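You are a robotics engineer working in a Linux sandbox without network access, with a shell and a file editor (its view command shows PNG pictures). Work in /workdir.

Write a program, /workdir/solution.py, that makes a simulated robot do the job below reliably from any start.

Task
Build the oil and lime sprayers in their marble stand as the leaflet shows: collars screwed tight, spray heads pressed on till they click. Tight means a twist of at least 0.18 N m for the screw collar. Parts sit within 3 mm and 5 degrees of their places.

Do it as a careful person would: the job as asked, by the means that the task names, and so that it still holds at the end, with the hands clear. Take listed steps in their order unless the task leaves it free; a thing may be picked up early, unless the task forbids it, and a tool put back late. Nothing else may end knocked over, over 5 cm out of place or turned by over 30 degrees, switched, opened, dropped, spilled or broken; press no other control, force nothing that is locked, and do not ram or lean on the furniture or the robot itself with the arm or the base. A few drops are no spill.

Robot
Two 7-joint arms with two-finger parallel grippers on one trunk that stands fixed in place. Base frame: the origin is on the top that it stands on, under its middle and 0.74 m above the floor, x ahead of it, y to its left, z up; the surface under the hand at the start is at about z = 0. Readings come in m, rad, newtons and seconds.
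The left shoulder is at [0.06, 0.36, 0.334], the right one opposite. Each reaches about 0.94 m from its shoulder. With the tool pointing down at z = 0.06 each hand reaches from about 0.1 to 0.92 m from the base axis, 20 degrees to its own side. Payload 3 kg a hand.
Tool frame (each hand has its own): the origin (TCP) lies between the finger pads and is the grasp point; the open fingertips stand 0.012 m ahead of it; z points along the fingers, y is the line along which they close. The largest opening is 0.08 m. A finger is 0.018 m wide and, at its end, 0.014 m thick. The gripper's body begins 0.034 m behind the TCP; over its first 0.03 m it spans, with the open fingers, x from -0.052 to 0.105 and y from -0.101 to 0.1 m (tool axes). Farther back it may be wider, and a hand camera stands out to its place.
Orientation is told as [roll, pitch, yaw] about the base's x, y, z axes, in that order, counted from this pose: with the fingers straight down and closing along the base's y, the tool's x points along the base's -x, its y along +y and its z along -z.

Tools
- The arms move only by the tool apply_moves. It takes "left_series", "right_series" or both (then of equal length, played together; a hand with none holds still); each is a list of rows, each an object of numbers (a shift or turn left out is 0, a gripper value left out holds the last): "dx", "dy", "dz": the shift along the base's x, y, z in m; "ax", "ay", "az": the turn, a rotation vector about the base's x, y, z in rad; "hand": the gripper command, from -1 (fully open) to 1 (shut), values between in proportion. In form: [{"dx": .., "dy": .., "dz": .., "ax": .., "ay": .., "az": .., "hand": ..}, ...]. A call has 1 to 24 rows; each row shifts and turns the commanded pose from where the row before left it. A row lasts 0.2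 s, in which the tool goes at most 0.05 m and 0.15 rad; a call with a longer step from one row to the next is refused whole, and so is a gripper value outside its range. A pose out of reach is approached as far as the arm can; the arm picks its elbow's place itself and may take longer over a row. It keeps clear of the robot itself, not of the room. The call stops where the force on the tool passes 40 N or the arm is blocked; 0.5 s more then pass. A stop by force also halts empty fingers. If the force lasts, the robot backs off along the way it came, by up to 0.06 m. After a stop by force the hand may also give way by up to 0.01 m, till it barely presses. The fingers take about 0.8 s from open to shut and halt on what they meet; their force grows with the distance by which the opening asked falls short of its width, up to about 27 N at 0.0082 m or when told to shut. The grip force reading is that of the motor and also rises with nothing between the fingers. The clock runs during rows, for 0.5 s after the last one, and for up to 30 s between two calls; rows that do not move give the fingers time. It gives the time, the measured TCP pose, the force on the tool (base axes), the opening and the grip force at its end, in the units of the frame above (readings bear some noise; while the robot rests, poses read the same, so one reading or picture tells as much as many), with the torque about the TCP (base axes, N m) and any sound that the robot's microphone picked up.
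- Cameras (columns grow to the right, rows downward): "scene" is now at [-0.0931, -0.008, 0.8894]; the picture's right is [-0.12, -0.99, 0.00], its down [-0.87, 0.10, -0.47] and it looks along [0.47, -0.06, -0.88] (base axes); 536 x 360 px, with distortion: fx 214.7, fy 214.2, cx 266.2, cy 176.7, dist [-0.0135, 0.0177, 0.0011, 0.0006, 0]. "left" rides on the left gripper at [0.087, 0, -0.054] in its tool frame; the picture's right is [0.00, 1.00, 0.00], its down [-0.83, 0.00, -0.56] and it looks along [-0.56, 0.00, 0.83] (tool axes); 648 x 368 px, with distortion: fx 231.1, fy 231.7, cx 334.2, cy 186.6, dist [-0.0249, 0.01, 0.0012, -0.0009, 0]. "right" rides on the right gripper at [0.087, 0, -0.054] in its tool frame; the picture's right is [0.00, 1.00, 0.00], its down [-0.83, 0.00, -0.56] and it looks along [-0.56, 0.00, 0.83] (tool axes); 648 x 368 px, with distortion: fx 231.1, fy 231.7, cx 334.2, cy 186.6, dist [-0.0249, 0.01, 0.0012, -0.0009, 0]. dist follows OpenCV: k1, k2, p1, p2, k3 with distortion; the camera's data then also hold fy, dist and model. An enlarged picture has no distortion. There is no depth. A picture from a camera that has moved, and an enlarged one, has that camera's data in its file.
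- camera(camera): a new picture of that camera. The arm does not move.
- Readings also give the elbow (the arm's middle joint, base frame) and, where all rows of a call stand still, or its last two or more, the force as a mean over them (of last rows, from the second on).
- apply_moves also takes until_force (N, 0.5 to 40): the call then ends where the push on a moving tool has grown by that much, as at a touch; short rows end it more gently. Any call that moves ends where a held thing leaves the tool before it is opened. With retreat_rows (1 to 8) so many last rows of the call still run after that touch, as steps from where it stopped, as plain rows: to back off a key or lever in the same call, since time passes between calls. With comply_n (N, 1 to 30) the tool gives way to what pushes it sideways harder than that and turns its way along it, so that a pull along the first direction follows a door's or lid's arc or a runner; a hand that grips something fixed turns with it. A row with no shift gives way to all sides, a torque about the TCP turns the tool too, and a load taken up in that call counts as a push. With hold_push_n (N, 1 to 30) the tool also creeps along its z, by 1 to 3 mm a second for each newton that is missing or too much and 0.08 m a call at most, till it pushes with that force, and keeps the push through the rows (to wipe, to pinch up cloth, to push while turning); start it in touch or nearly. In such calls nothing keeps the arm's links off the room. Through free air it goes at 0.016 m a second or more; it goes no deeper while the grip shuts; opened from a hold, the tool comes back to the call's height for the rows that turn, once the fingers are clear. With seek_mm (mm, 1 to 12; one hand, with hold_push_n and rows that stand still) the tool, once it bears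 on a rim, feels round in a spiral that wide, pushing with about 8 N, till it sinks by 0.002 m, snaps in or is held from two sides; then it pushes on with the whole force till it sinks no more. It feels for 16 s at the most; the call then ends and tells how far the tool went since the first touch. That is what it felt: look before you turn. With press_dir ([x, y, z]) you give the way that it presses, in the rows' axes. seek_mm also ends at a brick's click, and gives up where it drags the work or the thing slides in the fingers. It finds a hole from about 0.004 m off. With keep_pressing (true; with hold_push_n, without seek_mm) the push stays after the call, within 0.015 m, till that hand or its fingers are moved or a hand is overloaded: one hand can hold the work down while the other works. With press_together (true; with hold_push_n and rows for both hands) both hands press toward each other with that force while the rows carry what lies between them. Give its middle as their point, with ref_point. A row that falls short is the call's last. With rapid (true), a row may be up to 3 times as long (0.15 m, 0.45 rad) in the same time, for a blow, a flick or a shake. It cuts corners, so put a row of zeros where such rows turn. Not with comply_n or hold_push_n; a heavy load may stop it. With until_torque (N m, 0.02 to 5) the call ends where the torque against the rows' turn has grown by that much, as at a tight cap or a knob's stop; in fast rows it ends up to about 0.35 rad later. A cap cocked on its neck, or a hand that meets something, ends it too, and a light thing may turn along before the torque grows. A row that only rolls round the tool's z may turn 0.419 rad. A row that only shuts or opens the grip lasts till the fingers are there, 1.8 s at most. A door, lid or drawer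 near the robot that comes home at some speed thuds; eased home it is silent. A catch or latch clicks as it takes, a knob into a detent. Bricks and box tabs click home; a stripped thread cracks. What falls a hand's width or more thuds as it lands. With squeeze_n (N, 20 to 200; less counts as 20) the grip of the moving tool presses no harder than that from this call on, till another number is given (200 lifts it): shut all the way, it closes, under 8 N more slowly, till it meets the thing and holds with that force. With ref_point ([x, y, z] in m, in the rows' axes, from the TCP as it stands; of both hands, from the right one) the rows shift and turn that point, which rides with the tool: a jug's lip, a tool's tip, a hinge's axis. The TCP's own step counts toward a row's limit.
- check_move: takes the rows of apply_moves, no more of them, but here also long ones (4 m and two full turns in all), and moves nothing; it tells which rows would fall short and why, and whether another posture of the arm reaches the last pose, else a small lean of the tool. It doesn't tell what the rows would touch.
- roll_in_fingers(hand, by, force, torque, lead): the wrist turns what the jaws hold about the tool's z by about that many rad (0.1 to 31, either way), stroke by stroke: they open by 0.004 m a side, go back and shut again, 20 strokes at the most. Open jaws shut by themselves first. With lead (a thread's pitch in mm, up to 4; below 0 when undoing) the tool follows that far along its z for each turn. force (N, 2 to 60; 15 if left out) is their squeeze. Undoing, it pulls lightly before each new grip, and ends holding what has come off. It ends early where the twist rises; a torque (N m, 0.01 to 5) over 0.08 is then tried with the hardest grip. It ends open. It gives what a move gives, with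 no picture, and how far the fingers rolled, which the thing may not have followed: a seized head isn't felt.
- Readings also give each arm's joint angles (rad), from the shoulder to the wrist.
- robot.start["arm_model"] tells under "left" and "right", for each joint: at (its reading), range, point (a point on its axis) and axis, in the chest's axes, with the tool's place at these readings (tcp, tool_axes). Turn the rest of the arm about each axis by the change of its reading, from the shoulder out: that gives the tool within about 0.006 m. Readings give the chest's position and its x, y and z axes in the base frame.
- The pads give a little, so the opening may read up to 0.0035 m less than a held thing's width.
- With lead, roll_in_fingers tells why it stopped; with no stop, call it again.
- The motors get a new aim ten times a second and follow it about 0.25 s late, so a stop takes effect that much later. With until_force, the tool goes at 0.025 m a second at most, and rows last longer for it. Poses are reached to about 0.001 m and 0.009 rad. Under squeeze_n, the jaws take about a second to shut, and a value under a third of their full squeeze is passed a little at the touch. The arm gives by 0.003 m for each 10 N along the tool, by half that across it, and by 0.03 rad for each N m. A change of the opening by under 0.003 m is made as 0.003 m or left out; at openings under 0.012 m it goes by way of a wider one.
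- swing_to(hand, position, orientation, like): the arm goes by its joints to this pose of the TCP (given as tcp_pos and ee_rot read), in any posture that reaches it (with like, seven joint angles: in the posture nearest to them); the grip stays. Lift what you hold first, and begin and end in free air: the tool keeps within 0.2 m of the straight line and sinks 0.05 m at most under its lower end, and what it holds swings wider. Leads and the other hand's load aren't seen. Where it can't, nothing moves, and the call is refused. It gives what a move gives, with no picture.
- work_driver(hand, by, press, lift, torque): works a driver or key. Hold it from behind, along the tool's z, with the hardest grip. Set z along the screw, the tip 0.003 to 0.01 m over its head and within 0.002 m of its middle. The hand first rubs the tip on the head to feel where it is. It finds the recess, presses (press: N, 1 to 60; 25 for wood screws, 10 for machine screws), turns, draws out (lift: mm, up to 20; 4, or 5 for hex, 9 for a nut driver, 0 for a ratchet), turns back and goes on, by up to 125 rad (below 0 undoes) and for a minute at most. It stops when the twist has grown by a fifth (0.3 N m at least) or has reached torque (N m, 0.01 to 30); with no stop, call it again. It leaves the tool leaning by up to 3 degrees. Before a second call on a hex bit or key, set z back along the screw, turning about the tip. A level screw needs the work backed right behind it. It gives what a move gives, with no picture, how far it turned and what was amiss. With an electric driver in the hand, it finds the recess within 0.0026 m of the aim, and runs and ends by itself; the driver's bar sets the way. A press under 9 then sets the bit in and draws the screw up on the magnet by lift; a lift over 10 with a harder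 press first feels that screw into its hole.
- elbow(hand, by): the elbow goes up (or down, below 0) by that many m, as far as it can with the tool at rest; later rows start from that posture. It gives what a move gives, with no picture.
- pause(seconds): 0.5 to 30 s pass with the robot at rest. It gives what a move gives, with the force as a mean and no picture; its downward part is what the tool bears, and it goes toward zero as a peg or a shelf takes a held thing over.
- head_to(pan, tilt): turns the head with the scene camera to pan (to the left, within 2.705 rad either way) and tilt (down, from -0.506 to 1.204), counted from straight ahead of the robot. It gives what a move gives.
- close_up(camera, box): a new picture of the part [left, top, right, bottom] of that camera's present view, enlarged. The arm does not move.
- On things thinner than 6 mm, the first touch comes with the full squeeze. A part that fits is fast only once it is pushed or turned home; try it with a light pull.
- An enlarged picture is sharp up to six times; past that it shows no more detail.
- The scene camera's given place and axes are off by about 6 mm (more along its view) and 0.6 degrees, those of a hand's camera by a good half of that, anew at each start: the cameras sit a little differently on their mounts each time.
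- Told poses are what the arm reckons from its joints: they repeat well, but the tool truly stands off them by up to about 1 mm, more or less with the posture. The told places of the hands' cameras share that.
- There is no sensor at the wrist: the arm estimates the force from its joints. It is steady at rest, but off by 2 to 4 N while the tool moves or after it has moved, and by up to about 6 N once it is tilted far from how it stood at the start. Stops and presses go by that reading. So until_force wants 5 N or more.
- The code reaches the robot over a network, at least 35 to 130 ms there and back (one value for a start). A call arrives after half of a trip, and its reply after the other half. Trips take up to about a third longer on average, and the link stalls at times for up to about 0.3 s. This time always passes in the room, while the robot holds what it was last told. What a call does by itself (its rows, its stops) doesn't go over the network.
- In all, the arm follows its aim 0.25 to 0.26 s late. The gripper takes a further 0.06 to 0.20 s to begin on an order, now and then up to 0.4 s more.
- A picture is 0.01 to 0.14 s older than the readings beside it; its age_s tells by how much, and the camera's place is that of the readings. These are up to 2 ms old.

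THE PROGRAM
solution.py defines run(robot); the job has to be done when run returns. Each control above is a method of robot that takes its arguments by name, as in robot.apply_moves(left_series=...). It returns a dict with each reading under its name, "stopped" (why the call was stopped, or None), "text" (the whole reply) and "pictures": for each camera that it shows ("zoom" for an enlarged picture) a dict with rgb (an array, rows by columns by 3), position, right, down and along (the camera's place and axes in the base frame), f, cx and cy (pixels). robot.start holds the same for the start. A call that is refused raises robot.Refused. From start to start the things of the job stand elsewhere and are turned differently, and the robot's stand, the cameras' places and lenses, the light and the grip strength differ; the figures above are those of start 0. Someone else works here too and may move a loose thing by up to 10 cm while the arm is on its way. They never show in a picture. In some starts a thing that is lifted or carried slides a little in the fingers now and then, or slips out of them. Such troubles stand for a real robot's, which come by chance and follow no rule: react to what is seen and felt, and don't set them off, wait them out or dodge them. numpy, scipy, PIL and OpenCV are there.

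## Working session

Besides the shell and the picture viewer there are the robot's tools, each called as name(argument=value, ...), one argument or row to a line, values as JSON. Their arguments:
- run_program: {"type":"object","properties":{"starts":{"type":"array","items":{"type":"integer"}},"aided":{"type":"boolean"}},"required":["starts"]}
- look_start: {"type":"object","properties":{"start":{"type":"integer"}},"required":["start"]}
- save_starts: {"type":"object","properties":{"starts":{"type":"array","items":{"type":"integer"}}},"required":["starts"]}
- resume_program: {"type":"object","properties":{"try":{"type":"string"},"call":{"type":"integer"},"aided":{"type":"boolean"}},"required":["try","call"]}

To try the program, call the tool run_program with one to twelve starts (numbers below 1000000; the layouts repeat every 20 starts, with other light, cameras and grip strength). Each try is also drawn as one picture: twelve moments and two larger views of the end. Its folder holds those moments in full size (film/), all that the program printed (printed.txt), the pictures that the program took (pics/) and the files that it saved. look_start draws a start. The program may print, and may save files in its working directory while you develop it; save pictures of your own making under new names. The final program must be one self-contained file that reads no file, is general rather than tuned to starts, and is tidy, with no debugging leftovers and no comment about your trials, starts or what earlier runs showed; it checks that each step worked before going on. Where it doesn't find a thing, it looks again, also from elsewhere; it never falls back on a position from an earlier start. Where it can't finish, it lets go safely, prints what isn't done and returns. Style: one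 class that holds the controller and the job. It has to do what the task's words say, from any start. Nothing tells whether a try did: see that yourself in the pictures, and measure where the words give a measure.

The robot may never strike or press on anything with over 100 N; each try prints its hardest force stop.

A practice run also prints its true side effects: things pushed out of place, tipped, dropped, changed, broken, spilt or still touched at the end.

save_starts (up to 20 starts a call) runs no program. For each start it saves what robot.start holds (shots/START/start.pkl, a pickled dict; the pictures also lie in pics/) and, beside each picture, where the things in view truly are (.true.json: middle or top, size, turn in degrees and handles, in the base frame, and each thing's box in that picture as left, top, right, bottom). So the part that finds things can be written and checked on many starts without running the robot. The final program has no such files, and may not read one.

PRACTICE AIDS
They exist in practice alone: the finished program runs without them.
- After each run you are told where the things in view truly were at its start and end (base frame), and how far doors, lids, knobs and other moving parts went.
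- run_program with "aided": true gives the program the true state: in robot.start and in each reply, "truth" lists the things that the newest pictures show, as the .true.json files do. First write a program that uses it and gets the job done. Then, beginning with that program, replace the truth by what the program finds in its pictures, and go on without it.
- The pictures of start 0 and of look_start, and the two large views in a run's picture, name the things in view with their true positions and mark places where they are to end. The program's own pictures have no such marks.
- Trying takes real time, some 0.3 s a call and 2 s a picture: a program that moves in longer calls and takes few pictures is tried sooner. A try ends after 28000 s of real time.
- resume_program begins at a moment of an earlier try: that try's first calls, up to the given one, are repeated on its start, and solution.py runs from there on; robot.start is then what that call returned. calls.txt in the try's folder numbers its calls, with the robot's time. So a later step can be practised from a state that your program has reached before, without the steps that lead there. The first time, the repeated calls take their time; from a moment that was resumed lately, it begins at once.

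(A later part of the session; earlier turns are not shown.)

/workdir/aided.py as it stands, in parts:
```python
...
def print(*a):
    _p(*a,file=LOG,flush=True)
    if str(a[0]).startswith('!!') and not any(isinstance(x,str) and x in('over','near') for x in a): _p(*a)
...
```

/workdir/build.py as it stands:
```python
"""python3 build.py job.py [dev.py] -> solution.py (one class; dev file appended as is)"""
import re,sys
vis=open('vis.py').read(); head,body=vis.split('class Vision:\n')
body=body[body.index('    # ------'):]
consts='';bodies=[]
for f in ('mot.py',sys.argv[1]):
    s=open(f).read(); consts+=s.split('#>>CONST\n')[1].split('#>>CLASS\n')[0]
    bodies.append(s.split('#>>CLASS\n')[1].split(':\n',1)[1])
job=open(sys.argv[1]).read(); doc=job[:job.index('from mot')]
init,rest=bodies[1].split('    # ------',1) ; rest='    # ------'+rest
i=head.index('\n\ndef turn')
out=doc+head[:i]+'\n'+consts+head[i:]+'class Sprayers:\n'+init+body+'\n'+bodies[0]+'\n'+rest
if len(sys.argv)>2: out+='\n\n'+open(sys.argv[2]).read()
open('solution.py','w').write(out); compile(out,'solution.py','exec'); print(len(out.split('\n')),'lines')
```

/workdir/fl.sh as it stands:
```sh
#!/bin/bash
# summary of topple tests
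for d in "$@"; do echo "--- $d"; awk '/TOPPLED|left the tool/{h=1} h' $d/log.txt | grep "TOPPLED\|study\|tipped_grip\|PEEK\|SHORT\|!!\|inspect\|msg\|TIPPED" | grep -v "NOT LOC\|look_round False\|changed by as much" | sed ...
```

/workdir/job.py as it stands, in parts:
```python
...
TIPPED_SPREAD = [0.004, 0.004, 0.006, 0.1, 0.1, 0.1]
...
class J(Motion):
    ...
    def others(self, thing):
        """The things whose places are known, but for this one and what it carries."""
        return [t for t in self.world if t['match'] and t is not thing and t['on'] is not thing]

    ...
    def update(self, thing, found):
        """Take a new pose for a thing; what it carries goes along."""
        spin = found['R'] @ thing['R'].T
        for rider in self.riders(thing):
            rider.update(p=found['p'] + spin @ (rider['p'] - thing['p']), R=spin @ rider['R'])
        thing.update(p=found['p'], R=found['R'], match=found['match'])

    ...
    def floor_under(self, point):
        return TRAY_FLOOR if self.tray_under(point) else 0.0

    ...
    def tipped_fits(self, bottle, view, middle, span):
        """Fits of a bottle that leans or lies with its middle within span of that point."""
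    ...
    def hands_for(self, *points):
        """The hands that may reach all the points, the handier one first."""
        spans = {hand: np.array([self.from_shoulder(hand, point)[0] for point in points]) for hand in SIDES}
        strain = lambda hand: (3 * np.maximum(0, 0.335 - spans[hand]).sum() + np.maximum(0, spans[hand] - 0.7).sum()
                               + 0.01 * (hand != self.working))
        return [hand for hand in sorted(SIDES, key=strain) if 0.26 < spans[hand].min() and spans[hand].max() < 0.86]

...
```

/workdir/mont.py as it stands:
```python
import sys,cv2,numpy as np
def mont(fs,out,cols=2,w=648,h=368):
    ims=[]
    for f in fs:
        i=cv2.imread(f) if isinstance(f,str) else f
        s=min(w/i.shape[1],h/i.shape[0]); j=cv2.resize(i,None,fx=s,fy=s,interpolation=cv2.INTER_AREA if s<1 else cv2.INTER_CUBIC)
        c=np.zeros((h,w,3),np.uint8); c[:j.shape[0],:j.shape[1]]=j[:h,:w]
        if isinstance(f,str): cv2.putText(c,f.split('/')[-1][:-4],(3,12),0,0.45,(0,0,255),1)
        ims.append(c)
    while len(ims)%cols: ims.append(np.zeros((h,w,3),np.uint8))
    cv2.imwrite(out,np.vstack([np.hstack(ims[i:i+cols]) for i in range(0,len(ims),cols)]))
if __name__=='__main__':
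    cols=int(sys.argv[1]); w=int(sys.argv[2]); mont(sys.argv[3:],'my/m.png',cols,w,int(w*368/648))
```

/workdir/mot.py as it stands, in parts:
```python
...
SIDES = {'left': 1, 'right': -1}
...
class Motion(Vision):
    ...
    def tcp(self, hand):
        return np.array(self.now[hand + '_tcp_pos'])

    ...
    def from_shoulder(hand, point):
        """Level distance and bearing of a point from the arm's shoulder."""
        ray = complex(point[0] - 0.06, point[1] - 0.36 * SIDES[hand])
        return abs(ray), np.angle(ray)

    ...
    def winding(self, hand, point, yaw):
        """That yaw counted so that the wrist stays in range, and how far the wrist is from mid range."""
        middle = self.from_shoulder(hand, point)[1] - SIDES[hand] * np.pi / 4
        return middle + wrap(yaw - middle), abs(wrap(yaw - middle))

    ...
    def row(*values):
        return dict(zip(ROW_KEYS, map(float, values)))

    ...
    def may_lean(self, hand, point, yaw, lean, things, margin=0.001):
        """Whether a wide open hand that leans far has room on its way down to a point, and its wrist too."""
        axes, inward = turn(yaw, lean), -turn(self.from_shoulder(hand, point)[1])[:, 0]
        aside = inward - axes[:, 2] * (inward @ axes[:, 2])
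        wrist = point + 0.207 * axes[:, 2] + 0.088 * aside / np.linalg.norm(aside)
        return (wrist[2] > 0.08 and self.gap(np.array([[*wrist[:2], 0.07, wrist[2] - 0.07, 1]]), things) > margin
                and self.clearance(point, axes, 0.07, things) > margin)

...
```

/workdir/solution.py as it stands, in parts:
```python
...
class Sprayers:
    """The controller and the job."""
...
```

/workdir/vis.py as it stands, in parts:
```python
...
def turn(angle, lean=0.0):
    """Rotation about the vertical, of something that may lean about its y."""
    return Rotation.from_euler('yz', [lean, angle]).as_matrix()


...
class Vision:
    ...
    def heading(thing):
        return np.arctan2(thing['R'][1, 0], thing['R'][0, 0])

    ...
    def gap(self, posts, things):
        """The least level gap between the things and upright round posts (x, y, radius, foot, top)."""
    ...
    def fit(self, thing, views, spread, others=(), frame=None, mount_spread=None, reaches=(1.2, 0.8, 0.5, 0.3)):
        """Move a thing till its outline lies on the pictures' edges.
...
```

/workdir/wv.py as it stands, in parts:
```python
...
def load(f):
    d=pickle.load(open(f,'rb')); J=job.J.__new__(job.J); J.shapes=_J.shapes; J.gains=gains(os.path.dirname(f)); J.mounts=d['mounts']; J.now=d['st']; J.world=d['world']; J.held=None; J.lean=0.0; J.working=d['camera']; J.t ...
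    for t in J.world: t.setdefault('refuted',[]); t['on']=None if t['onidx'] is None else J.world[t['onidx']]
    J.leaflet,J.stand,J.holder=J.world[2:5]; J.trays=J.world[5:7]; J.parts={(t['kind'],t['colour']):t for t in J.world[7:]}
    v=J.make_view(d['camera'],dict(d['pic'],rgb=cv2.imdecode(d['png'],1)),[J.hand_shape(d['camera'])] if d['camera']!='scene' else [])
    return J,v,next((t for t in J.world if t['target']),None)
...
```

```bash
cd /workdir && bash fl.sh runs/052_start1 runs/052_start2 runs/052_start3 runs/052_start6 | head -90; cat wv.py
```

```text
--- runs/052_start1
 112.5 TOPPLED False 2.9680864674784693
 113.6 upd y at [352.1 279.1 28.4] -172deg m0.62 TIPPED est 92 az -3 true 82 midERR [-0.1 0. -6. ]
 130.2 look 016_study_bottle
 134.3 look 017_study_bottle
 134.3 upd y at [352.3 279.2 25.3] 4deg m0.66 TIPPED est 82 az -3 true 82 midERR [-0.3 0.8 -0.2]
 134.3 study True 
 134.3 tipped_grip left yaw -0.05 lean 0.00 -> 0.15 tilt 1.57
--- runs/052_start2
 107.0 TOPPLED False 23.56932287481561
 110.7 upd y at [390.7 253.7 29.3] 175deg m0.52 TIPPED est 95 az 21 true 104 midERR [ 4.2 2. -4.5]
 128.4 look 016_study_bottle
 132.5 look 017_study_bottle
 132.5 upd y at [388.9 249. 41.4] -170deg m0.66 TIPPED est 104 az 23 true 104 midERR [ 0.3 -1. -0.1]
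 132.5 study True 
 132.5 tipped_grip left yaw 0.41 lean 0.00 -> -0.24 tilt 1.57
 167.2 PEEK y at [159.2 -0.4 47.8] 14deg m0.66 TIPPED est 90 az -75 true 91 midERR [-0.2 0.5 -0.1]
 179.1 look 019_study_bottle
 183.3 look 020_study_bottle
 183.3 upd y at [159.7 -2.2 22. ] -123deg m0.72 TIPPED est 90 az -73 true 90 midERR [ 0.1 -0.9 0.3]
 183.3 study True 
 183.3 tipped_grip left yaw -1.27 lean 0.78 -> -0.78 tilt 0.00
 215.5 PEEK y at [340.3 239.6 28.7] -115deg m0.72 ERR [0.3 0.6 0.7] -0.3
 264.3 look 027_inspect_bottle
 264.3 look 028_inspectC_bottle
 264.3 inspect True y at [255.7 28.2 8. ] -97deg m0.76 ERR [-0.3 0.2 0. ] 0.3
 305.1 TOPPLED True 60.59787775133869
 322.1 upd g at [370.8 113.8 20.7] -99deg m0.50 TIPPED est 60 az -129 true 119 midERR [-8.4 -8.5 9.4]
 340.8 look 034_study_bottle
 344.8 look 035_study_bottle
 344.8 upd g at [374.3 113.1 17.5] -97deg m0.58 TIPPED est 62 az -131 true 119 midERR [-6.9 -8.2 5.2]
 344.8 study True 
 344.8 tipped_grip left yaw -2.29 lean 0.22 -> -0.86 tilt 0.00
 378.6 PEEK g at [340.3 180. 28.9] -106deg m0.58 TIPPED est 0 az 102 true 175 midERR [-4.8 -3.5 13.9]
 389.4 upd g at [344.9 185.9 4. ] -120deg m0.41 TIPPED est 0 az 0 true 180 midERR [-3.1 0.9 0. ]
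 392.2 upd g at [344.2 189.6 4. ] -124deg m0.38 TIPPED est 0 az 0 true 180 midERR [-3.8 4.6 0. ]
 405.4 check_grip True g at [343.2 189.2 174.7] -124deg m0.47 TIPPED est 0 az -24 true 179 midERR [-5.8 2.2 5.7] held [ 0. 1.3 -67.1] w 44.0
 408.0 check_grip True g at [336.4 17.7 182. ] -97deg m0.66 TIPPED est 1 az 112 true 179 midERR [ 0.2 0.2 12. ] held [ -6.9 -0.2 -60.7] w 44.0
 414.4 check_grip True g at [329.8 18.3 20.4] -97deg m0.83 TIPPED est 0 az -98 true 179 midERR [ 0.8 -0.8 12.4] held [ -6.9 0.5 -60.6] w 44.0
 431.6 msg apply_moves ['the left tool went since the first touch: [0.0015, -0.0026, -0.0002]'] F [3. 3. 5.1]
 431.6 check_grip True g at [331.7 15.4 20.3] -96deg m0.85 TIPPED est 1 az -162 true 180 midERR [ 0.2 -0.8 12.3] held [ -6.7 0.6 -60.1] w 44.0
 431.6 !! insert False foot [331.7 15.4 20.3]
 468.3 upd g at [336.8 191.1 4. ] -118deg m0.39 TIPPED est 0 az 0 true 180 midERR [-6.2 0.1 0. ]
 474.7 upd g at [337.7 191.4 4. ] -120deg m0.42 TIPPED est 0 az 0 true 180 midERR [-5.3 0.4 0. ]
 479.7 upd g at [320. 146.8 48.8] -21deg m0.54 TIPPED est 86 az 11 true 180 midERR [ 28. -34.5 -4. ]
 488.5 look 049_study_bottle
 492.6 look 050_study_bottle
 492.6 !! study False 
 497.5 upd g at [340.6 193.1 4. ] -28deg m0.48 TIPPED est 0 az 0 true 180 midERR [-2.4 2.1 0. ]
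 497.5 upd g at [341.2 194.1 4. ] -30deg m0.44 TIPPED est 0 az 0 true 180 midERR [-1.8 3.1 0. ]
 503.5 upd g at [337.1 191.1 4. ] -30deg m0.42 TIPPED est 0 az 0 true 180 midERR [-5.9 0.1 0. ]
 508.4 upd g at [338.9 192.3 4. ] -39deg m0.43 TIPPED est 0 az 0 true 180 midERR [-4.1 1.3 0. ]
 508.4 upd g at [339.2 192.5 4. ] -41deg m0.43 TIPPED est nan az 0 true 180 midERR [-3.8 1.5 0. ]
 515.8 upd g at [340.2 196.5 4. ] -35deg m0.42 TIPPED est 0 az 0 true 180 midERR [-2.8 5.5 -0. ]
 529.1 check_grip True g at [341. 196.8 177.8] -35deg m0.51 TIPPED est 1 az -8 true 179 midERR [-4.5 4.8 6.8] held [ -0.6 -1.2 -65.3] w 44.0
 531.7 check_grip True g at [335.2 16.9 181.8] -7deg m0.67 TIPPED est 0 az 10 true 179 midERR [-1.5 -0. 11.8] held [ -5.6 0.6 -60.1] w 44.0
 539.1 check_grip True g at [330. 19.1 20.7] -7deg m0.86 TIPPED est 1 az 22 true 179 midERR [-0.5 -0.7 12.7] held [ -6.6 0.8 -59.4] w 44.0
 556.3 msg apply_moves ['the right tool went since the first touch: [0.0015, -0.0027, -0.0004]'] F [3. 4.4 1.9]
 556.3 check_grip True g at [332.1 17.3 20.8] -7deg m0.86 TIPPED est 1 az -111 true 180 midERR [-1.1 -1.1 12.8] held [ -6.3 0.9 -58.8] w 44.0
 556.3 !! insert False foot [332.1 17.3 20.8]
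 581.9 upd g at [335.4 198.2 4. ] -41deg m0.40 TIPPED est 0 az 0 true 180 midERR [-5.6 2.2 -0. ]
 584.4 upd g at [335.4 197.7 4. ] -39deg m0.40 TIPPED est nan az 0 true 180 midERR [-5.6 1.7 0. ]
 594.9 check_grip True g at [334. 195.9 175. ] -39deg m0.54 TIPPED est 0 az 102 true 180 midERR [-6.1 2.2 4. ] held [ 0.8 2.3 -67.8] w 44.0
 597.5 check_grip True g at [328.6 17.9 177.1] -8deg m0.58 TIPPED est 0 az 127 true 180 midERR [-6.5 -2. 6.1] held [ 0.7 2.4 -65.5] w 44.0
 604.4 check_grip True g at [335.4 20.2 20.5] -7deg m0.85 TIPPED est 0 az 110 true 180 midERR [-0.7 -0.6 12.5] held [ -5. 0.8 -59.4] w 44.0
 621.8 msg apply_moves ['the right tool went since the first touch: [0.0008, 0.0013, 0.0]'] F [-4.4 3. 2.9]
 621.8 check_grip True g at [336.4 22.2 20.4] -7deg m0.87 TIPPED est 0 az -131 true 179 midERR [-0.8 -1. 12.4] held [ -5.2 0.7 -59.5] w 44.0
 621.8 !! insert False foot [336.4 22.2 20.4]
 647.0 upd g at [282.9 143.2 17.5] 9deg m0.57 TIPPED est 25 az 12 true 180 midERR [-30.7 -51.2 8.7]
 655.0 look 069_study_bottle
 659.0 look 070_study_bottle
 659.0 !! study False 
 678.0 upd g at [342.2 202.9 4. ] 50deg m0.44 TIPPED est 0 az 0 true 180 midERR [7.2 3.9 0. ]
 678.0 upd g at [342.2 202.9 4. ] 50deg m0.44 TIPPED est 0 az 0 true 180 midERR [7.2 3.9 0. ]
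 702.9 upd g at [331. 0.9 19.1] 168deg m0.50 TIPPED est 25 az 170 true 180 midERR [ -25.5 -194.5 10.3]
 721.6 look 076_study_bottle
 725.6 look 077_study_bottle
 725.6 upd g at [325. -44.6 42.2] 168deg m0.40 TIPPED est 89 az 83 true 180 midERR [ -3.7 -192. -13. ]
 725.6 study True 
 725.6 tipped_grip left yaw -4.83 lean 0.00 -> 0.02 tilt 1.57
 750.6 !! close_on False 
 771.1 look 078_study_bottle
 775.2 look 079_study_bottle
 775.2 !! study False 
 797.7 upd g at [331. 0.9 19. ] 168deg m0.48 TIPPED est 25 az 170 true 180 midERR [ -25.4 -194.5 10.2]
 816.4 look 083_study_bottle
 820.5 look 084_study_bottle
 820.5 !! study False 
 829.7 upd g at [382.2 7.3 42.9] 164deg m0.50 TIPPED est 86 az 172 true 180 midERR [ -4.2 -184.7 -9.6]
 836.8 look 086_study_bottle
"""offline: load w*.pkl -> (controller with world, view, target); CLI: montage with overlays"""
import glob,sys,pickle,importlib,types,os,time
import numpy as np,cv2
from mont import mont
from tv import draw
import job
from job import *
np.set_printoptions(precision=1,suppress=True,linewidth=200)
_J=job.J(types.SimpleNamespace(start={'pictures':{}}))
import functools
@functools.cache
def gains(d):
    ims={c:cv2.imread(f'{d}/pics/000_{c}.png') if os.path.exists(f'{d}/pics/000_{c}.png') else None for c in('scene','left','right')}
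    return {c:np.ones(3) if im is None or os.environ.get('RAW') else _J.balance({'rgb':im[...,::-1]}) for c,im in ims.items()}
def load(f):
    d=pickle.load(open(f,'rb')); J=job.J.__new__(job.J); J.shapes=_J.shapes; J.gains=gains(os.path.dirname(f)); J.mounts=d['mounts']; J.now=d['st']; J.world=d['world']; J.held=None; J.lean=0.0; J.working=d['camera']; J.truth=d['truth']
    for t in J.world: t.setdefault('refuted',[]); t['on']=None if t['onidx'] is None else J.world[t['onidx']]
    J.leaflet,J.stand,J.holder=J.world[2:5]; J.trays=J.world[5:7]; J.parts={(t['kind'],t['colour']):t for t in J.world[7:]}
    v=J.make_view(d['camera'],dict(d['pic'],rgb=cv2.imdecode(d['png'],1)),[J.hand_shape(d['camera'])] if d['camera']!='scene' else [])
    return J,v,next((t for t in J.world if t['target']),None)
def true(J,t):
    nm={'bottle':{'yellow':'oil','green':'lime'}.get(t['colour']),'head':t['colour']}.get(t['kind'],'')
    c=[u for u in J.truth if u['name'].endswith(t['kind']) and nm in u['name']]
    if not c: return None
    u=min(c,key=lambda u:np.linalg.norm(np.subtract(u['centre'][:2],t['p'][:2])))
    return dict(t,p=np.array([*u['centre'][:2],u['foot_top_z'][0]]),R=turn(np.radians(u['yaw'])),tilt=u['tilt'])
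def show(f,z=1,plain=False):
    J,v,t=load(f); im=draw(J,v,[],z=z)
    if not plain:
        for u in J.world:
            if u['match'] and u['kind']!='arm base': draw(J,v,[u],[o for o in J.world if o['match'] and o is not u],z=z,img=im,col=(255,0,0) if u is t else (0,0,255))
    cv2.putText(im,f.split('/')[-2][4:]+' '+f.split('/')[-1][:-4],(3,14),0,0.5,(255,0,255),1); return im
if __name__=='__main__':
    cols=int(sys.argv[1]); w=int(sys.argv[2]); d=glob.glob('runs/'+sys.argv[3]+'*')[0]
    fs=[glob.glob(f'{d}/w{int(n):03d}_*')[0] for n in sys.argv[4:]]
    mont([show(f,w/648,os.environ.get('PLAIN')) for f in fs],'my/m.png',cols,w,int(w*372/648))
def first_truth(d,name):
    for f in sorted(glob.glob(d+'/w*.pkl')):
        for u in pickle.load(open(f,'rb'))['truth']:
            if u['name']==name: return u
```

```bash
cd /workdir && cat > t42.py <<'E'
from wv import *
from multiprocessing import Pool
def variants(b):
    label=b['p']+0.046*b['R'][:,2]
    for flip,roll in itertools.product((0,np.pi),np.arange(4)*np.pi/8):
        R=b['R']@Rotation.from_euler('zx',[roll,flip]).as_matrix()
        yield dict(b,p=label-0.046*R[:,2],R=R)
def one(pair):
    J,v,t=load(pair[0]); v2=load(pair[1])[1]; views=[v,v2]
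    middle=t['p']+t['R']@J.shapes['bottle']['waist']; t0=time.time()
    trials=[t,*(x for view in views for x in J.tipped_fits(t,view,middle,0.035))]
    fits=sorted([J.fit(x,views,TIPPED_SPREAD,J.others(t)) for x in trials],key=lambda f:-f['match'])
    first=fits[0]['match']
    for _ in range(2):
        fits=sorted(fits+[J.fit(x,views,TIPPED_SPREAD,J.others(t)) for x in variants(fits[0])],key=lambda f:-f['match'])
    u=[u for u in J.truth if u['name'].endswith('bottle') and {'yellow':'oil','green':'lime'}[t['colour']] in u['name']]
    b=fits[0]; other=next((f for f in fits if f['R'][:,2]@b['R'][:,2]<0.8),None)
    d=lambda f:'m%.2f tilt %.0f az %.0f'%(f['match'],np.degrees(np.arccos(min(1,f['R'][2,2]))),np.degrees(np.arctan2(f['R'][1,2],f['R'][0,2])))
    return '%s %.2f> %s | true %s err %s | next %s %.0fs'%(pair[0][5:21],first,d(b),u and u[0]['tilt'],u and (b['p']+b['R'][:,2]*.052-u[0]['centre'])*1e3,other and d(other),time.time()-t0)
if __name__=='__main__':
    fs=[f for a in sys.argv[1:] for f in sorted(glob.glob('runs/'+a+'*/w*_study_*'))]
    with Pool(6) as p:
        for l in p.map(one,list(zip(fs[::2],fs[1::2]))): print(l)
E
OMP_NUM_THREADS=1 python3 t42.py 051_start[1236] 052
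```

```text
051_start1/w016_ 0.60> m0.60 tilt 81 az 3 | true 81 err [-0.3  0.9 -0.7] | next m0.51 tilt 98 az -177 32s
051_start2/w016_ 0.65> m0.65 tilt 105 az 7 | true 105 err [ 0.  -0.5  0.2] | next m0.56 tilt 75 az -173 35s
051_start3/w016_ 0.60> m0.60 tilt 91 az -165 | true 90 err [-0.8 -1.1 -0.2] | next m0.52 tilt 89 az 15 37s
051_start3/w029_ 0.72> m0.72 tilt 90 az 43 | true 90 err [-1.  -1.4 -1.1] | next m0.55 tilt 90 az -137 35s
051_start6/w016_ 0.65> m0.65 tilt 105 az -131 | true 105 err [-0.9 -2.2 -2.8] | next m0.55 tilt 76 az 49 33s
051_start6/w029_ 0.62> m0.62 tilt 91 az -35 | true 90 err [-0.6 -0.3 -0.6] | next m0.46 tilt 90 az 146 35s
051_start6/w032_ 0.63> m0.63 tilt 91 az -35 | true 90 err [-0.4 -0.4 -0.3] | next m0.45 tilt 90 az 146 33s
051_start6/w035_ 0.65> m0.65 tilt 91 az -35 | true 90 err [-0.7 -0.3 -0.4] | next m0.47 tilt 90 az 146 36s
051_start6/w038_ 0.63> m0.63 tilt 91 az -35 | true 90 err [-0.4 -0.5 -0.1] | next m0.45 tilt 90 az 146 33s
051_start6/w041_ 0.64> m0.64 tilt 91 az -34 | true 90 err [-0.6 -0.1 -0.7] | next m0.47 tilt 90 az 146 35s
051_start6/w044_ 0.65> m0.65 tilt 90 az -35 | true 90 err [-0.6 -0.4 -0.2] | next m0.48 tilt 90 az 146 32s
051_start6/w047_ 0.66> m0.66 tilt 90 az -34 | true 90 err [-0.5 -0.3 -0.5] | next m0.48 tilt 90 az 146 36s
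051_start6/w050_ 0.66> m0.66 tilt 90 az -34 | true 90 err [-0.4 -0.4 -0.6] | next m0.47 tilt 90 az 146 34s
051_start6/w053_ 0.62> m0.62 tilt 91 az -35 | true 90 err [-0.5 -0.5 -0.1] | next m0.45 tilt 90 az 146 32s
052_start1/w016_ 0.66> m0.66 tilt 82 az -3 | true 82 err [-0.3  0.8 -0.2] | next m0.50 tilt 98 az 177 33s
052_start2/w016_ 0.66> m0.66 tilt 104 az 23 | true 104 err [ 0.3 -1.  -0.1] | next m0.54 tilt 76 az -157 33s
052_start2/w019_ 0.72> m0.72 tilt 89 az -73 | true 90 err [ 0.2 -0.9  0.4] | next m0.57 tilt 90 az 107 32s
052_start2/w034_ 0.58> m0.67 tilt 118 az 49 | true 119 err [ 0.1 -0.3 -0.5] | next m0.58 tilt 62 az -131 31s
052_start2/w049_ 0.26> m0.31 tilt 155 az -119 | true 180 err [-3.4 -7.9 -9.3] | next m0.26 tilt 24 az 59 30s
052_start2/w069_ 0.23> m0.24 tilt 41 az 47 | true 180 err [-5.2 -6.9  0.2] | next m0.23 tilt 136 az -131 23s
052_start2/w076_ 0.37> m0.37 tilt 89 az 83 | true 180 err [  10.4 -193.8  -11.4] | next m0.28 tilt 94 az -97 28s
052_start2/w078_ 0.38> m0.38 tilt 89 az 83 | true 180 err [  -2.8 -192.2  -12.1] | next m0.27 tilt 90 az -97 27s
052_start2/w083_ 0.37> m0.37 tilt 89 az 83 | true 180 err [  -3.7 -191.9  -13.1] | next m0.29 tilt 89 az -96 27s
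052_start2/w086_ 0.31> m0.31 tilt 84 az 173 | true 180 err [  -4.8 -185.8  -10.5] | next m0.28 tilt 90 az 81 26s
052_start2/w093_ 0.14> m0.23 tilt 156 az -64 | true 180 err [  60.8 -544.8  -12.4] | next m0.23 tilt 23 az 116 12s
052_start3/w016_ 0.63> m0.63 tilt 90 az -166 | true 90 err [-1.  -1.4 -0.2] | next m0.49 tilt 90 az 13 22s
052_start6/w017_ 0.74> m0.74 tilt 89 az -93 | true 90 err [ 0.6 -2.   0. ] | next m0.58 tilt 91 az 87 24s
052_start6/w032_ 0.47> m0.75 tilt 90 az -86 | true 90 err [-0.3  1.  -0.4] | next m0.62 tilt 90 az 94 14s
052_start6/w036_ 0.29> m0.29 tilt 93 az 76 | true 90 err [-66.8 -98.3  12.3] | next m0.27 tilt 93 az -103 20s
052_start6/w041_ 0.15> m0.25 tilt 156 az 167 | true 90 err [-159.9   20.1   17.4] | next m0.24 tilt 23 az -12 7s
052_start6/w051_ 0.73> m0.73 tilt 90 az -87 | true 90 err [-0.5 -1.2  0.3] | next m0.54 tilt 89 az 93 20s
052_start6/w062_ 0.43> m0.75 tilt 90 az -86 | true 90 err [-0.3  0.9 -0.4] | next m0.62 tilt 91 az 94 12s
```

```bash
cd /workdir && tail -12 runs/052_start1/log.txt | cut -c1-200; tail -30 runs/052_start1/calls.txt | cut -c1-200; grep -c check_move runs/052_start1/calls.txt
```

```text
 113.6   upd head/y at [277.5 184.2   4. ] 0deg m0.65 ERR [ 0.5 -0.8 -0. ] 90.0
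 113.6   upd head/g at [277.4 264.4   4. ] 0deg m0.64 ERR [ 0.4 -0.6 -0. ] 90.0
 113.6  !! look_round False 
 126.0    park right 0.66 0.04
 130.2    look 016_study_bottle
 134.3    look 017_study_bottle
 134.3    upd bottle/y at [352.3 279.2  25.3] 4deg m0.66 TIPPED est 82 az -3 true 82 midERR [-0.3  0.8 -0.2]
 134.3   study True 
 134.3   tipped_grip left yaw -0.05 lean 0.00 -> 0.15 tilt 1.57
 150.2   close_on True 
 180.7 msg apply_moves ['stopped in row 11 (left hand): the force on the tool changed by as much as '] F [-0.5  0.   0.4]
 187.0 park left 0.13 0.02
124 158.6 s check_move
125 158.6 s check_move
126 158.7 s check_move
127 158.8 s check_move
128 158.9 s check_move
129 159.0 s check_move
130 159.1 s check_move
131 159.1 s check_move
132 159.2 s check_move
133 159.3 s check_move
134 159.4 s check_move
135 159.5 s check_move
136 159.5 s check_move
137 159.6 s check_move
138 159.7 s check_move
139 159.8 s check_move
140 159.9 s check_move
141 160.0 s check_move
142 160.1 s check_move
143 160.2 s check_move
144 160.3 s check_move
145 160.3 s check_move
146 161.5 s apply_moves
147 166.9 s apply_moves
148 172.3 s apply_moves
149 177.7 s apply_moves
150 180.7 s apply_moves
151 181.6 s apply_moves
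152 184.4 s apply_moves
153 187.0 s apply_moves
76
```

```bash
cd /workdir && cat > t43.py <<'E'
from wv import *
J,v,t=load(glob.glob('runs/052_start1/w017_*')[0])
t.update(p=np.array([.3523,.2792,.0253]),R=turn(np.radians(-3),np.radians(82)))
for u in J.world: print(u['kind'],u['colour'],u['p']*1e3,round(np.degrees(J.heading(u))))
hand='left'; way,lean,tilt=1,0.15,np.pi/2
point=t['p']+0.05*t['R'][:,2]+[0,0,.004]; held=(t['p']-point)@turn(-0.05,0)
others=J.others(t)
spots=[np.array([x,y,J.floor_under([x,y,0])+0.022]) for x in np.arange(0.16,0.41,0.03) for y in np.arange(-0.3,0.31,0.03)]
for foot,aside in itertools.product(spots,(0,0.8,-0.8,1.6,-1.6,2.4,-2.4,np.pi)):
    yaw=J.winding(hand,foot,J.from_shoulder(hand,foot)[1]+aside)[0]
    point,axis=foot-turn(yaw,lean)@held,turn(yaw,way*tilt)[:,2]
    again=foot+0.0725*axis+[0,0,.004]
    poses=[(point,yaw,lean),(again,J.winding(hand,again,yaw)[0],tilt/2)]
    posts=np.array([[*(foot+a*axis)[:2],0.04,0,1] for a in (0,0.04,0.08)])
    if J.gap(posts,others)>0 and J.may_lean(hand,*poses[0],others,0.01):
        print(foot*1e3,aside,'%.2f'%yaw,J.hands_for(point),J.hands_for(again),[(h,J.may_lean(h,again,yaw,tilt/2,others,0.01),J.may_lean(h,again,yaw+np.pi,-tilt/2,others,0.01)) for h in SIDES])
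E
python3 t43.py
```

```text
arm base None [ 60. 360.   0.] 0
arm base None [  60. -360.    0.] 0
leaflet None [573.9  -5.9  -0. ] -81
stand None [288.1 -35.4   0. ] -14
holder None [ 358.9 -202.5    4. ] -87
tray None [ 314.6 -204.3   -0. ] 93
tray None [323.4 222.1  -0. ] 90
bottle yellow [352.3 279.2  25.3] -3
bottle green [365.5 179.7   4. ] 0
pump yellow [ 357.3 -166.6   13. ] 0
pump green [ 360.5 -238.5   13. ] 0
collar yellow [ 266.1 -166.6    4. ] 0
collar green [ 269.9 -246.6    4. ] 0
head yellow [277.5 184.2   4. ] 0
head green [277.4 264.4   4. ] 0
[ 160. -270.   22.] 3.141592653589793 -4.55 ['left'] ['left'] [('left', np.True_, False), ('right', np.True_, False)]
[ 160. -240.   22.] 3.141592653589793 -4.55 ['left'] ['left'] [('left', np.True_, False), ('right', np.True_, False)]
[ 160. -210.   22.] -2.4 -3.80 ['left'] ['left'] [('left', np.True_, False), ('right', np.True_, False)]
[ 160. -210.   22.] 3.141592653589793 -4.54 ['left'] ['left'] [('left', np.True_, False), ('right', np.True_, False)]
[ 160. -180.   22.] -2.4 -3.79 ['left'] ['left'] [('left', np.True_, False), ('right', np.True_, False)]
[ 160. -150.   22.] -1.6 -2.98 ['left'] ['left'] [('left', np.True_, False), ('right', np.False_, np.False_)]
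[ 160. -150.   22.] -2.4 -3.78 ['left'] ['left'] [('left', np.True_, False), ('right', np.True_, False)]
[ 160. -150.   22.] 3.141592653589793 -4.52 ['left', 'right'] ['left', 'right'] [('left', np.False_, False), ('right', np.False_, False)]
[ 160. -120.   22.] -0.8 -2.17 ['left'] ['left'] [('left', np.False_, np.False_), ('right', np.False_, np.False_)]
[ 160. -120.   22.] -1.6 -2.97 ['left'] ['left'] [('left', np.True_, False), ('right', np.True_, False)]
[ 160. -120.   22.] -2.4 -3.77 ['left', 'right'] ['left', 'right'] [('left', np.True_, False), ('right', np.True_, False)]
[160. -90.  22.] -0.8 -2.15 ['left'] ['left'] [('left', np.False_, False), ('right', np.False_, np.False_)]
[160. -90.  22.] -1.6 -2.95 ['left', 'right'] ['left'] [('left', np.True_, False), ('right', np.True_, False)]
[160. -90.  22.] -2.4 -3.75 ['left', 'right'] ['left', 'right'] [('left', np.True_, False), ('right', np.True_, False)]
[160. -60.  22.] -0.8 -2.14 ['left', 'right'] ['left'] [('left', np.False_, False), ('right', np.False_, np.False_)]
[160. -60.  22.] -1.6 -2.94 ['left', 'right'] ['left', 'right'] [('left', np.True_, False), ('right', np.True_, False)]
[160. -60.  22.] -2.4 -3.74 ['left', 'right'] ['left', 'right'] [('left', np.True_, False), ('right', np.True_, False)]
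[160. -60.  22.] 3.141592653589793 -4.48 ['left', 'right'] ['left', 'right'] [('left', np.False_, np.False_), ('right', np.True_, False)]
[160. -30.  22.] -0.8 -2.12 ['left', 'right'] ['left', 'right'] [('left', np.False_, False), ('right', np.False_, np.False_)]
[160. -30.  22.] -1.6 -2.92 ['left', 'right'] ['left', 'right'] [('left', np.True_, False), ('right', np.True_, False)]
[160. -30.  22.] -2.4 -3.72 ['left', 'right'] ['left', 'right'] [('left', np.True_, False), ('right', np.True_, False)]
[160. -30.  22.] 3.141592653589793 -4.46 ['left', 'right'] ['right', 'left'] [('left', np.False_, np.False_), ('right', np.True_, False)]
[160.  -0.  22.] -0.8 -2.10 ['left', 'right'] ['left', 'right'] [('left', np.True_, False), ('right', np.False_, np.False_)]
[160.  -0.  22.] -1.6 -2.90 ['left', 'right'] ['left', 'right'] [('left', np.True_, False), ('right', np.True_, False)]
[160.  -0.  22.] -2.4 -3.70 ['left', 'right'] ['right', 'left'] [('left', np.True_, False), ('right', np.True_, False)]
[160.  -0.  22.] 3.141592653589793 -4.44 ['right', 'left'] ['right', 'left'] [('left', np.False_, np.False_), ('right', np.False_, False)]
[160.  30.  22.] -0.8 -2.08 ['left', 'right'] ['left', 'right'] [('left', np.True_, False), ('right', np.False_, np.False_)]
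[160.  30.  22.] -1.6 -2.88 ['left', 'right'] ['left', 'right'] [('left', np.True_, False), ('right', np.True_, False)]
[160.  30.  22.] 2.4 -5.16 ['right', 'left'] ['right', 'left'] [('left', np.True_, False), ('right', np.True_, False)]
[160.  30.  22.] -2.4 -3.68 ['right', 'left'] ['right', 'left'] [('left', np.True_, False), ('right', np.True_, False)]
[160.  30.  22.] 3.141592653589793 -4.42 ['right', 'left'] ['right', 'left'] [('left', np.False_, np.False_), ('right', np.False_, False)]
[160.  60.  22.] -0.8 -2.05 ['left', 'right'] ['left', 'right'] [('left', np.True_, False), ('right', np.True_, False)]
[160.  60.  22.] -1.6 -2.85 ['right', 'left'] ['right', 'left'] [('left', np.True_, False), ('right', np.True_, False)]
[160.  60.  22.] -2.4 -3.65 ['right', 'left'] ['right', 'left'] [('left', np.False_, np.False_), ('right', np.True_, False)]
[160.  90.  22.] -0.8 -2.02 ['right', 'left'] ['left', 'right'] [('left', np.True_, False), ('right', np.True_, False)]
[160.  90.  22.] -1.6 -2.82 ['right', 'left'] ['right', 'left'] [('left', np.True_, False), ('right', np.True_, False)]
[160. 120.  22.] -0.8 -1.98 ['right', 'left'] ['right', 'left'] [('left', np.True_, False), ('right', np.True_, False)]
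[160. 120.  22.] -1.6 -2.78 ['right', 'left'] ['right', 'left'] [('left', np.True_, False), ('right', np.True_, False)]
[160. 150.  22.] -0.8 -1.93 ['right', 'left'] ['right', 'left'] [('left', np.True_, False), ('right', np.True_, False)]
[160. 150.  22.] -1.6 -2.73 ['right'] ['right'] [('left', np.True_, False), ('right', np.True_, False)]
[160. 180.  22.] -0.8 -1.86 ['right'] ['right', 'left'] [('left', np.True_, False), ('right', np.True_, False)]
[160. 210.  22.] -0.8 -1.78 ['right'] ['right'] [('left', np.True_, False), ('right', np.True_, False)]
[190.  60.  22.] -1.6 -2.76 ['right', 'left'] ['left', 'right'] [('left', np.True_, False), ('right', np.True_, False)]
[190.  60.  22.] -2.4 -3.56 ['right', 'left'] ['right', 'left'] [('left', np.False_, np.False_), ('right', np.True_, False)]
[190.  60.  22.] 3.141592653589793 -4.30 ['right', 'left'] ['right'] [('left', np.False_, np.False_), ('right', np.False_, False)]
[190.  90.  22.] -1.6 -2.72 ['right', 'left'] ['right', 'left'] [('left', np.True_, False), ('right', np.True_, False)]
[190.  90.  22.] -2.4 -3.52 ['right', 'left'] ['right'] [('left', np.False_, np.False_), ('right', np.True_, False)]
[220.  90.  22.] -1.6 -2.64 ['right', 'left'] ['right', 'left'] [('left', np.True_, False), ('right', np.True_, False)]
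[220.  90.  22.] -2.4 -3.44 ['right', 'left'] ['right', 'left'] [('left', np.False_, np.False_), ('right', np.True_, False)]
[250.  60.  22.] -2.4 -3.41 ['right', 'left'] ['right', 'left'] [('left', np.True_, False), ('right', np.True_, False)]
[310.  90.  22.] 0 -0.82 ['left', 'right'] ['left', 'right'] [('left', np.False_, False), ('right', np.False_, np.False_)]
[340.  90.  22.] 0 -0.77 ['left', 'right'] ['left', 'right'] [('left', np.False_, False), ('right', np.False_, np.False_)]
```

```bash
cd /workdir && sed -n 66,82p runs/052_start1/calls.txt; python3 - <<'E'
open('dev_c.py','w').write('''
def run(robot):
    s = Sprayers(robot)
    print(s.tcp('left'), s.yaw('left'), s.now['left_joint angles'])
    for point, yaw, lean in [((0.16,-0.09,0.026),-2.95,0.15),((0.19,0.06,0.026),-2.76,0.15),((0.16,0.0,0.026),-2.1,0.15),((0.16,-0.15,0.026),-3.78,0.15),((0.22,0.09,0.026),-2.64,0.15)]:
        axis = turn(yaw, np.pi/2)[:, 2]
        for p, l in ((np.array(point)+0.05*axis, lean), (np.array(point)+0.0725*axis, 0.78)):
            above = np.r_[p[:2], 0.22]
            rows = [s.row(*(above - s.tcp('left')), 0, 0, yaw - s.yaw('left')), s.row(0, 0, 0, *turn(yaw)[:, 1] * (l - s.now['left_ee_rot'][1])), s.row(*(p - above))]
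            print(np.round(p,3), yaw, l, robot.check_move(left_series=rows)['text'][:330])
''')
E
python3 build.py job.py dev_c.py
```

```text
66 102.9 s apply_moves
67 105.7 s apply_moves
68 106.9 s apply_moves
69 108.7 s apply_moves
70 110.9 s apply_moves
71 112.5 s apply_moves
72 112.5 s check_move
73 112.6 s check_move
74 113.6 s apply_moves
75 113.7 s close_up
76 120.8 s apply_moves
77 126.0 s apply_moves
78 130.2 s apply_moves
79 130.3 s close_up
80 134.3 s apply_moves
81 134.3 s close_up
82 139.3 s check_move
1322 lines
```

```bash
cd /workdir && sed -n 82,104p runs/052_start1/calls.txt; head -3 runs/052_start1/calls.txt
```

```text
82 139.3 s check_move
83 140.3 s apply_moves
84 141.3 s apply_moves
85 143.9 s apply_moves
86 148.5 s apply_moves
87 150.2 s apply_moves
88 154.0 s apply_moves
89 155.0 s apply_moves
90 155.4 s check_move
91 155.5 s check_move
92 155.6 s check_move
93 155.7 s check_move
94 155.8 s check_move
95 155.9 s check_move
96 155.9 s check_move
97 156.0 s check_move
98 156.1 s check_move
99 156.2 s check_move
100 156.4 s check_move
101 156.5 s check_move
102 156.7 s check_move
103 156.7 s check_move
104 156.8 s check_move
1 2.8 s apply_moves
2 3.9 s swing_to
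3 5.7 s apply_moves
```

resume_program(
  try="052_start1",
  call=89,
)

```text
start 1: the program ran to its end; ended at 156 s after 10 calls; force stops 0; side effects: spray oil is still touched; picture: runs/053_start1/film.png
truly, at the start (base frame, m): marble stand middle [0.288, -0.035, 0.015], turned -14.0 degrees; oil sprayer bottle middle [0.365, 0.27, 0.056], turned -90.0 degrees; spray pump middle [0.357, -0.166, 0.074], turned -87.0 degrees; lime juice bottle middle [0.365, 0.18, 0.056], turned -90.0 degrees; spray pump middle [0.36, -0.238, 0.074], turned -87.0 degrees; screw collar middle [0.266, -0.167, 0.012], turned -87.0 degrees; yellow spray head middle [0.277, 0.185, 0.013], turned -90.0 degrees; screw collar middle [0.27, -0.246, 0.012], turned -87.0 degrees; green spray head middle [0.277, 0.265, 0.013], turned -90.0 degrees; sprayer leaflet middle [0.57, -0.005, 0.133], turned -81.0 degrees; pump holder middle [0.358, -0.202, 0.056], turned -87.0 degrees; orange napkin middle [0.464, -0.425, 0.019], its own corners [[0.526, -0.39, 0.018], [0.559, -0.511, 0.021], [0.444, -0.545, 0.001], [0.387, -0.32, 0.001]], 38% lying open; black tray middle [0.313, -0.204, 0.007], turned -87.0 degrees; grey tray middle [0.325, 0.225, 0.007], turned -90.0 degrees
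truly, at the end (base frame, m): marble stand middle [0.288, -0.035, 0.015], turned -14.0 degrees; oil sprayer bottle middle [0.403, 0.277, 0.274], turned -92.0 degrees; spray pump middle [0.357, -0.166, 0.074], turned -87.0 degrees; lime juice bottle middle [0.365, 0.18, 0.056], turned -90.0 degrees; spray pump middle [0.36, -0.238, 0.074], turned -87.0 degrees; screw collar middle [0.266, -0.167, 0.012], turned -87.0 degrees; yellow spray head middle [0.277, 0.185, 0.013], turned -90.0 degrees; screw collar middle [0.27, -0.246, 0.012], turned -87.0 degrees; green spray head middle [0.277, 0.265, 0.013], turned -90.0 degrees; grey tray middle [0.325, 0.225, 0.007], turned -90.0 degrees; sprayer leaflet middle [0.57, -0.005, 0.133], turned -81.0 degrees
[0.4219 0.2761 0.28  ] -0.04900000000000018 [-0.028, -0.492, 0.257, 2.693, 0.15, 0.937, 0.061]
[ 0.111 -0.1    0.026] -2.95 0.15 every row is in reach
[ 0.089 -0.104  0.026] -2.95 0.78 left hand would fall short: row 2, 3 (row 2: the arm would meet the robot's body; short by 0.0 m and 0.576 rad; no clear posture reaches the last pose from here; it does with the tool turned by [0.175, 0.035, 0.192] rad about the base axes)
[0.144 0.041 0.026] -2.76 0.15 every row is in reach
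[0.123 0.033 0.026] -2.76 0.78 left hand would fall short: row 2, 3 (row 2: the arm would meet the robot's body; short by 0.0 m and 0.157 rad; no clear posture reaches the last pose from here; it does with the tool turned by [-0.384, 0.244, -0.262] rad about the base axes)
[ 0.135 -0.043  0.026] -2.1 0.15 every row is in reach
[ 0.123 -0.063  0.026] -2.1 0.78 left hand would fall short: row 2, 3 (row 2: the arm would meet the other arm; short by 0.0 m and 0.157 rad; no clear posture reaches the last pose from here; it does with the tool turned by [0.087, 0.157, 0.192] rad about the base axes)
[ 0.12  -0.12   0.026] -3.78 0.15 every row is in reach
[ 0.102 -0.107  0.026] -3.78 0.78 left hand would fall short: row 2, 3 (row 2: the arm would meet the robot's body; short by 0.0 m and 0.175 rad; no clear posture reaches the last pose from here; it does with the tool turned by [0.157, -0.105, 0.192] rad about the base axes)
[0.176 0.066 0.026] -2.64 0.15 every row is in reach
[0.156 0.055 0.026] -2.64 0.78 left hand would fall short: row 3 (row 3: the arm would meet the robot's body; short by 0.117 m and 0.0 rad; no clear posture reaches the last pose from here; it does with the tool turned by [0.157, 0.087, 0.192] rad about the base axes)
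```

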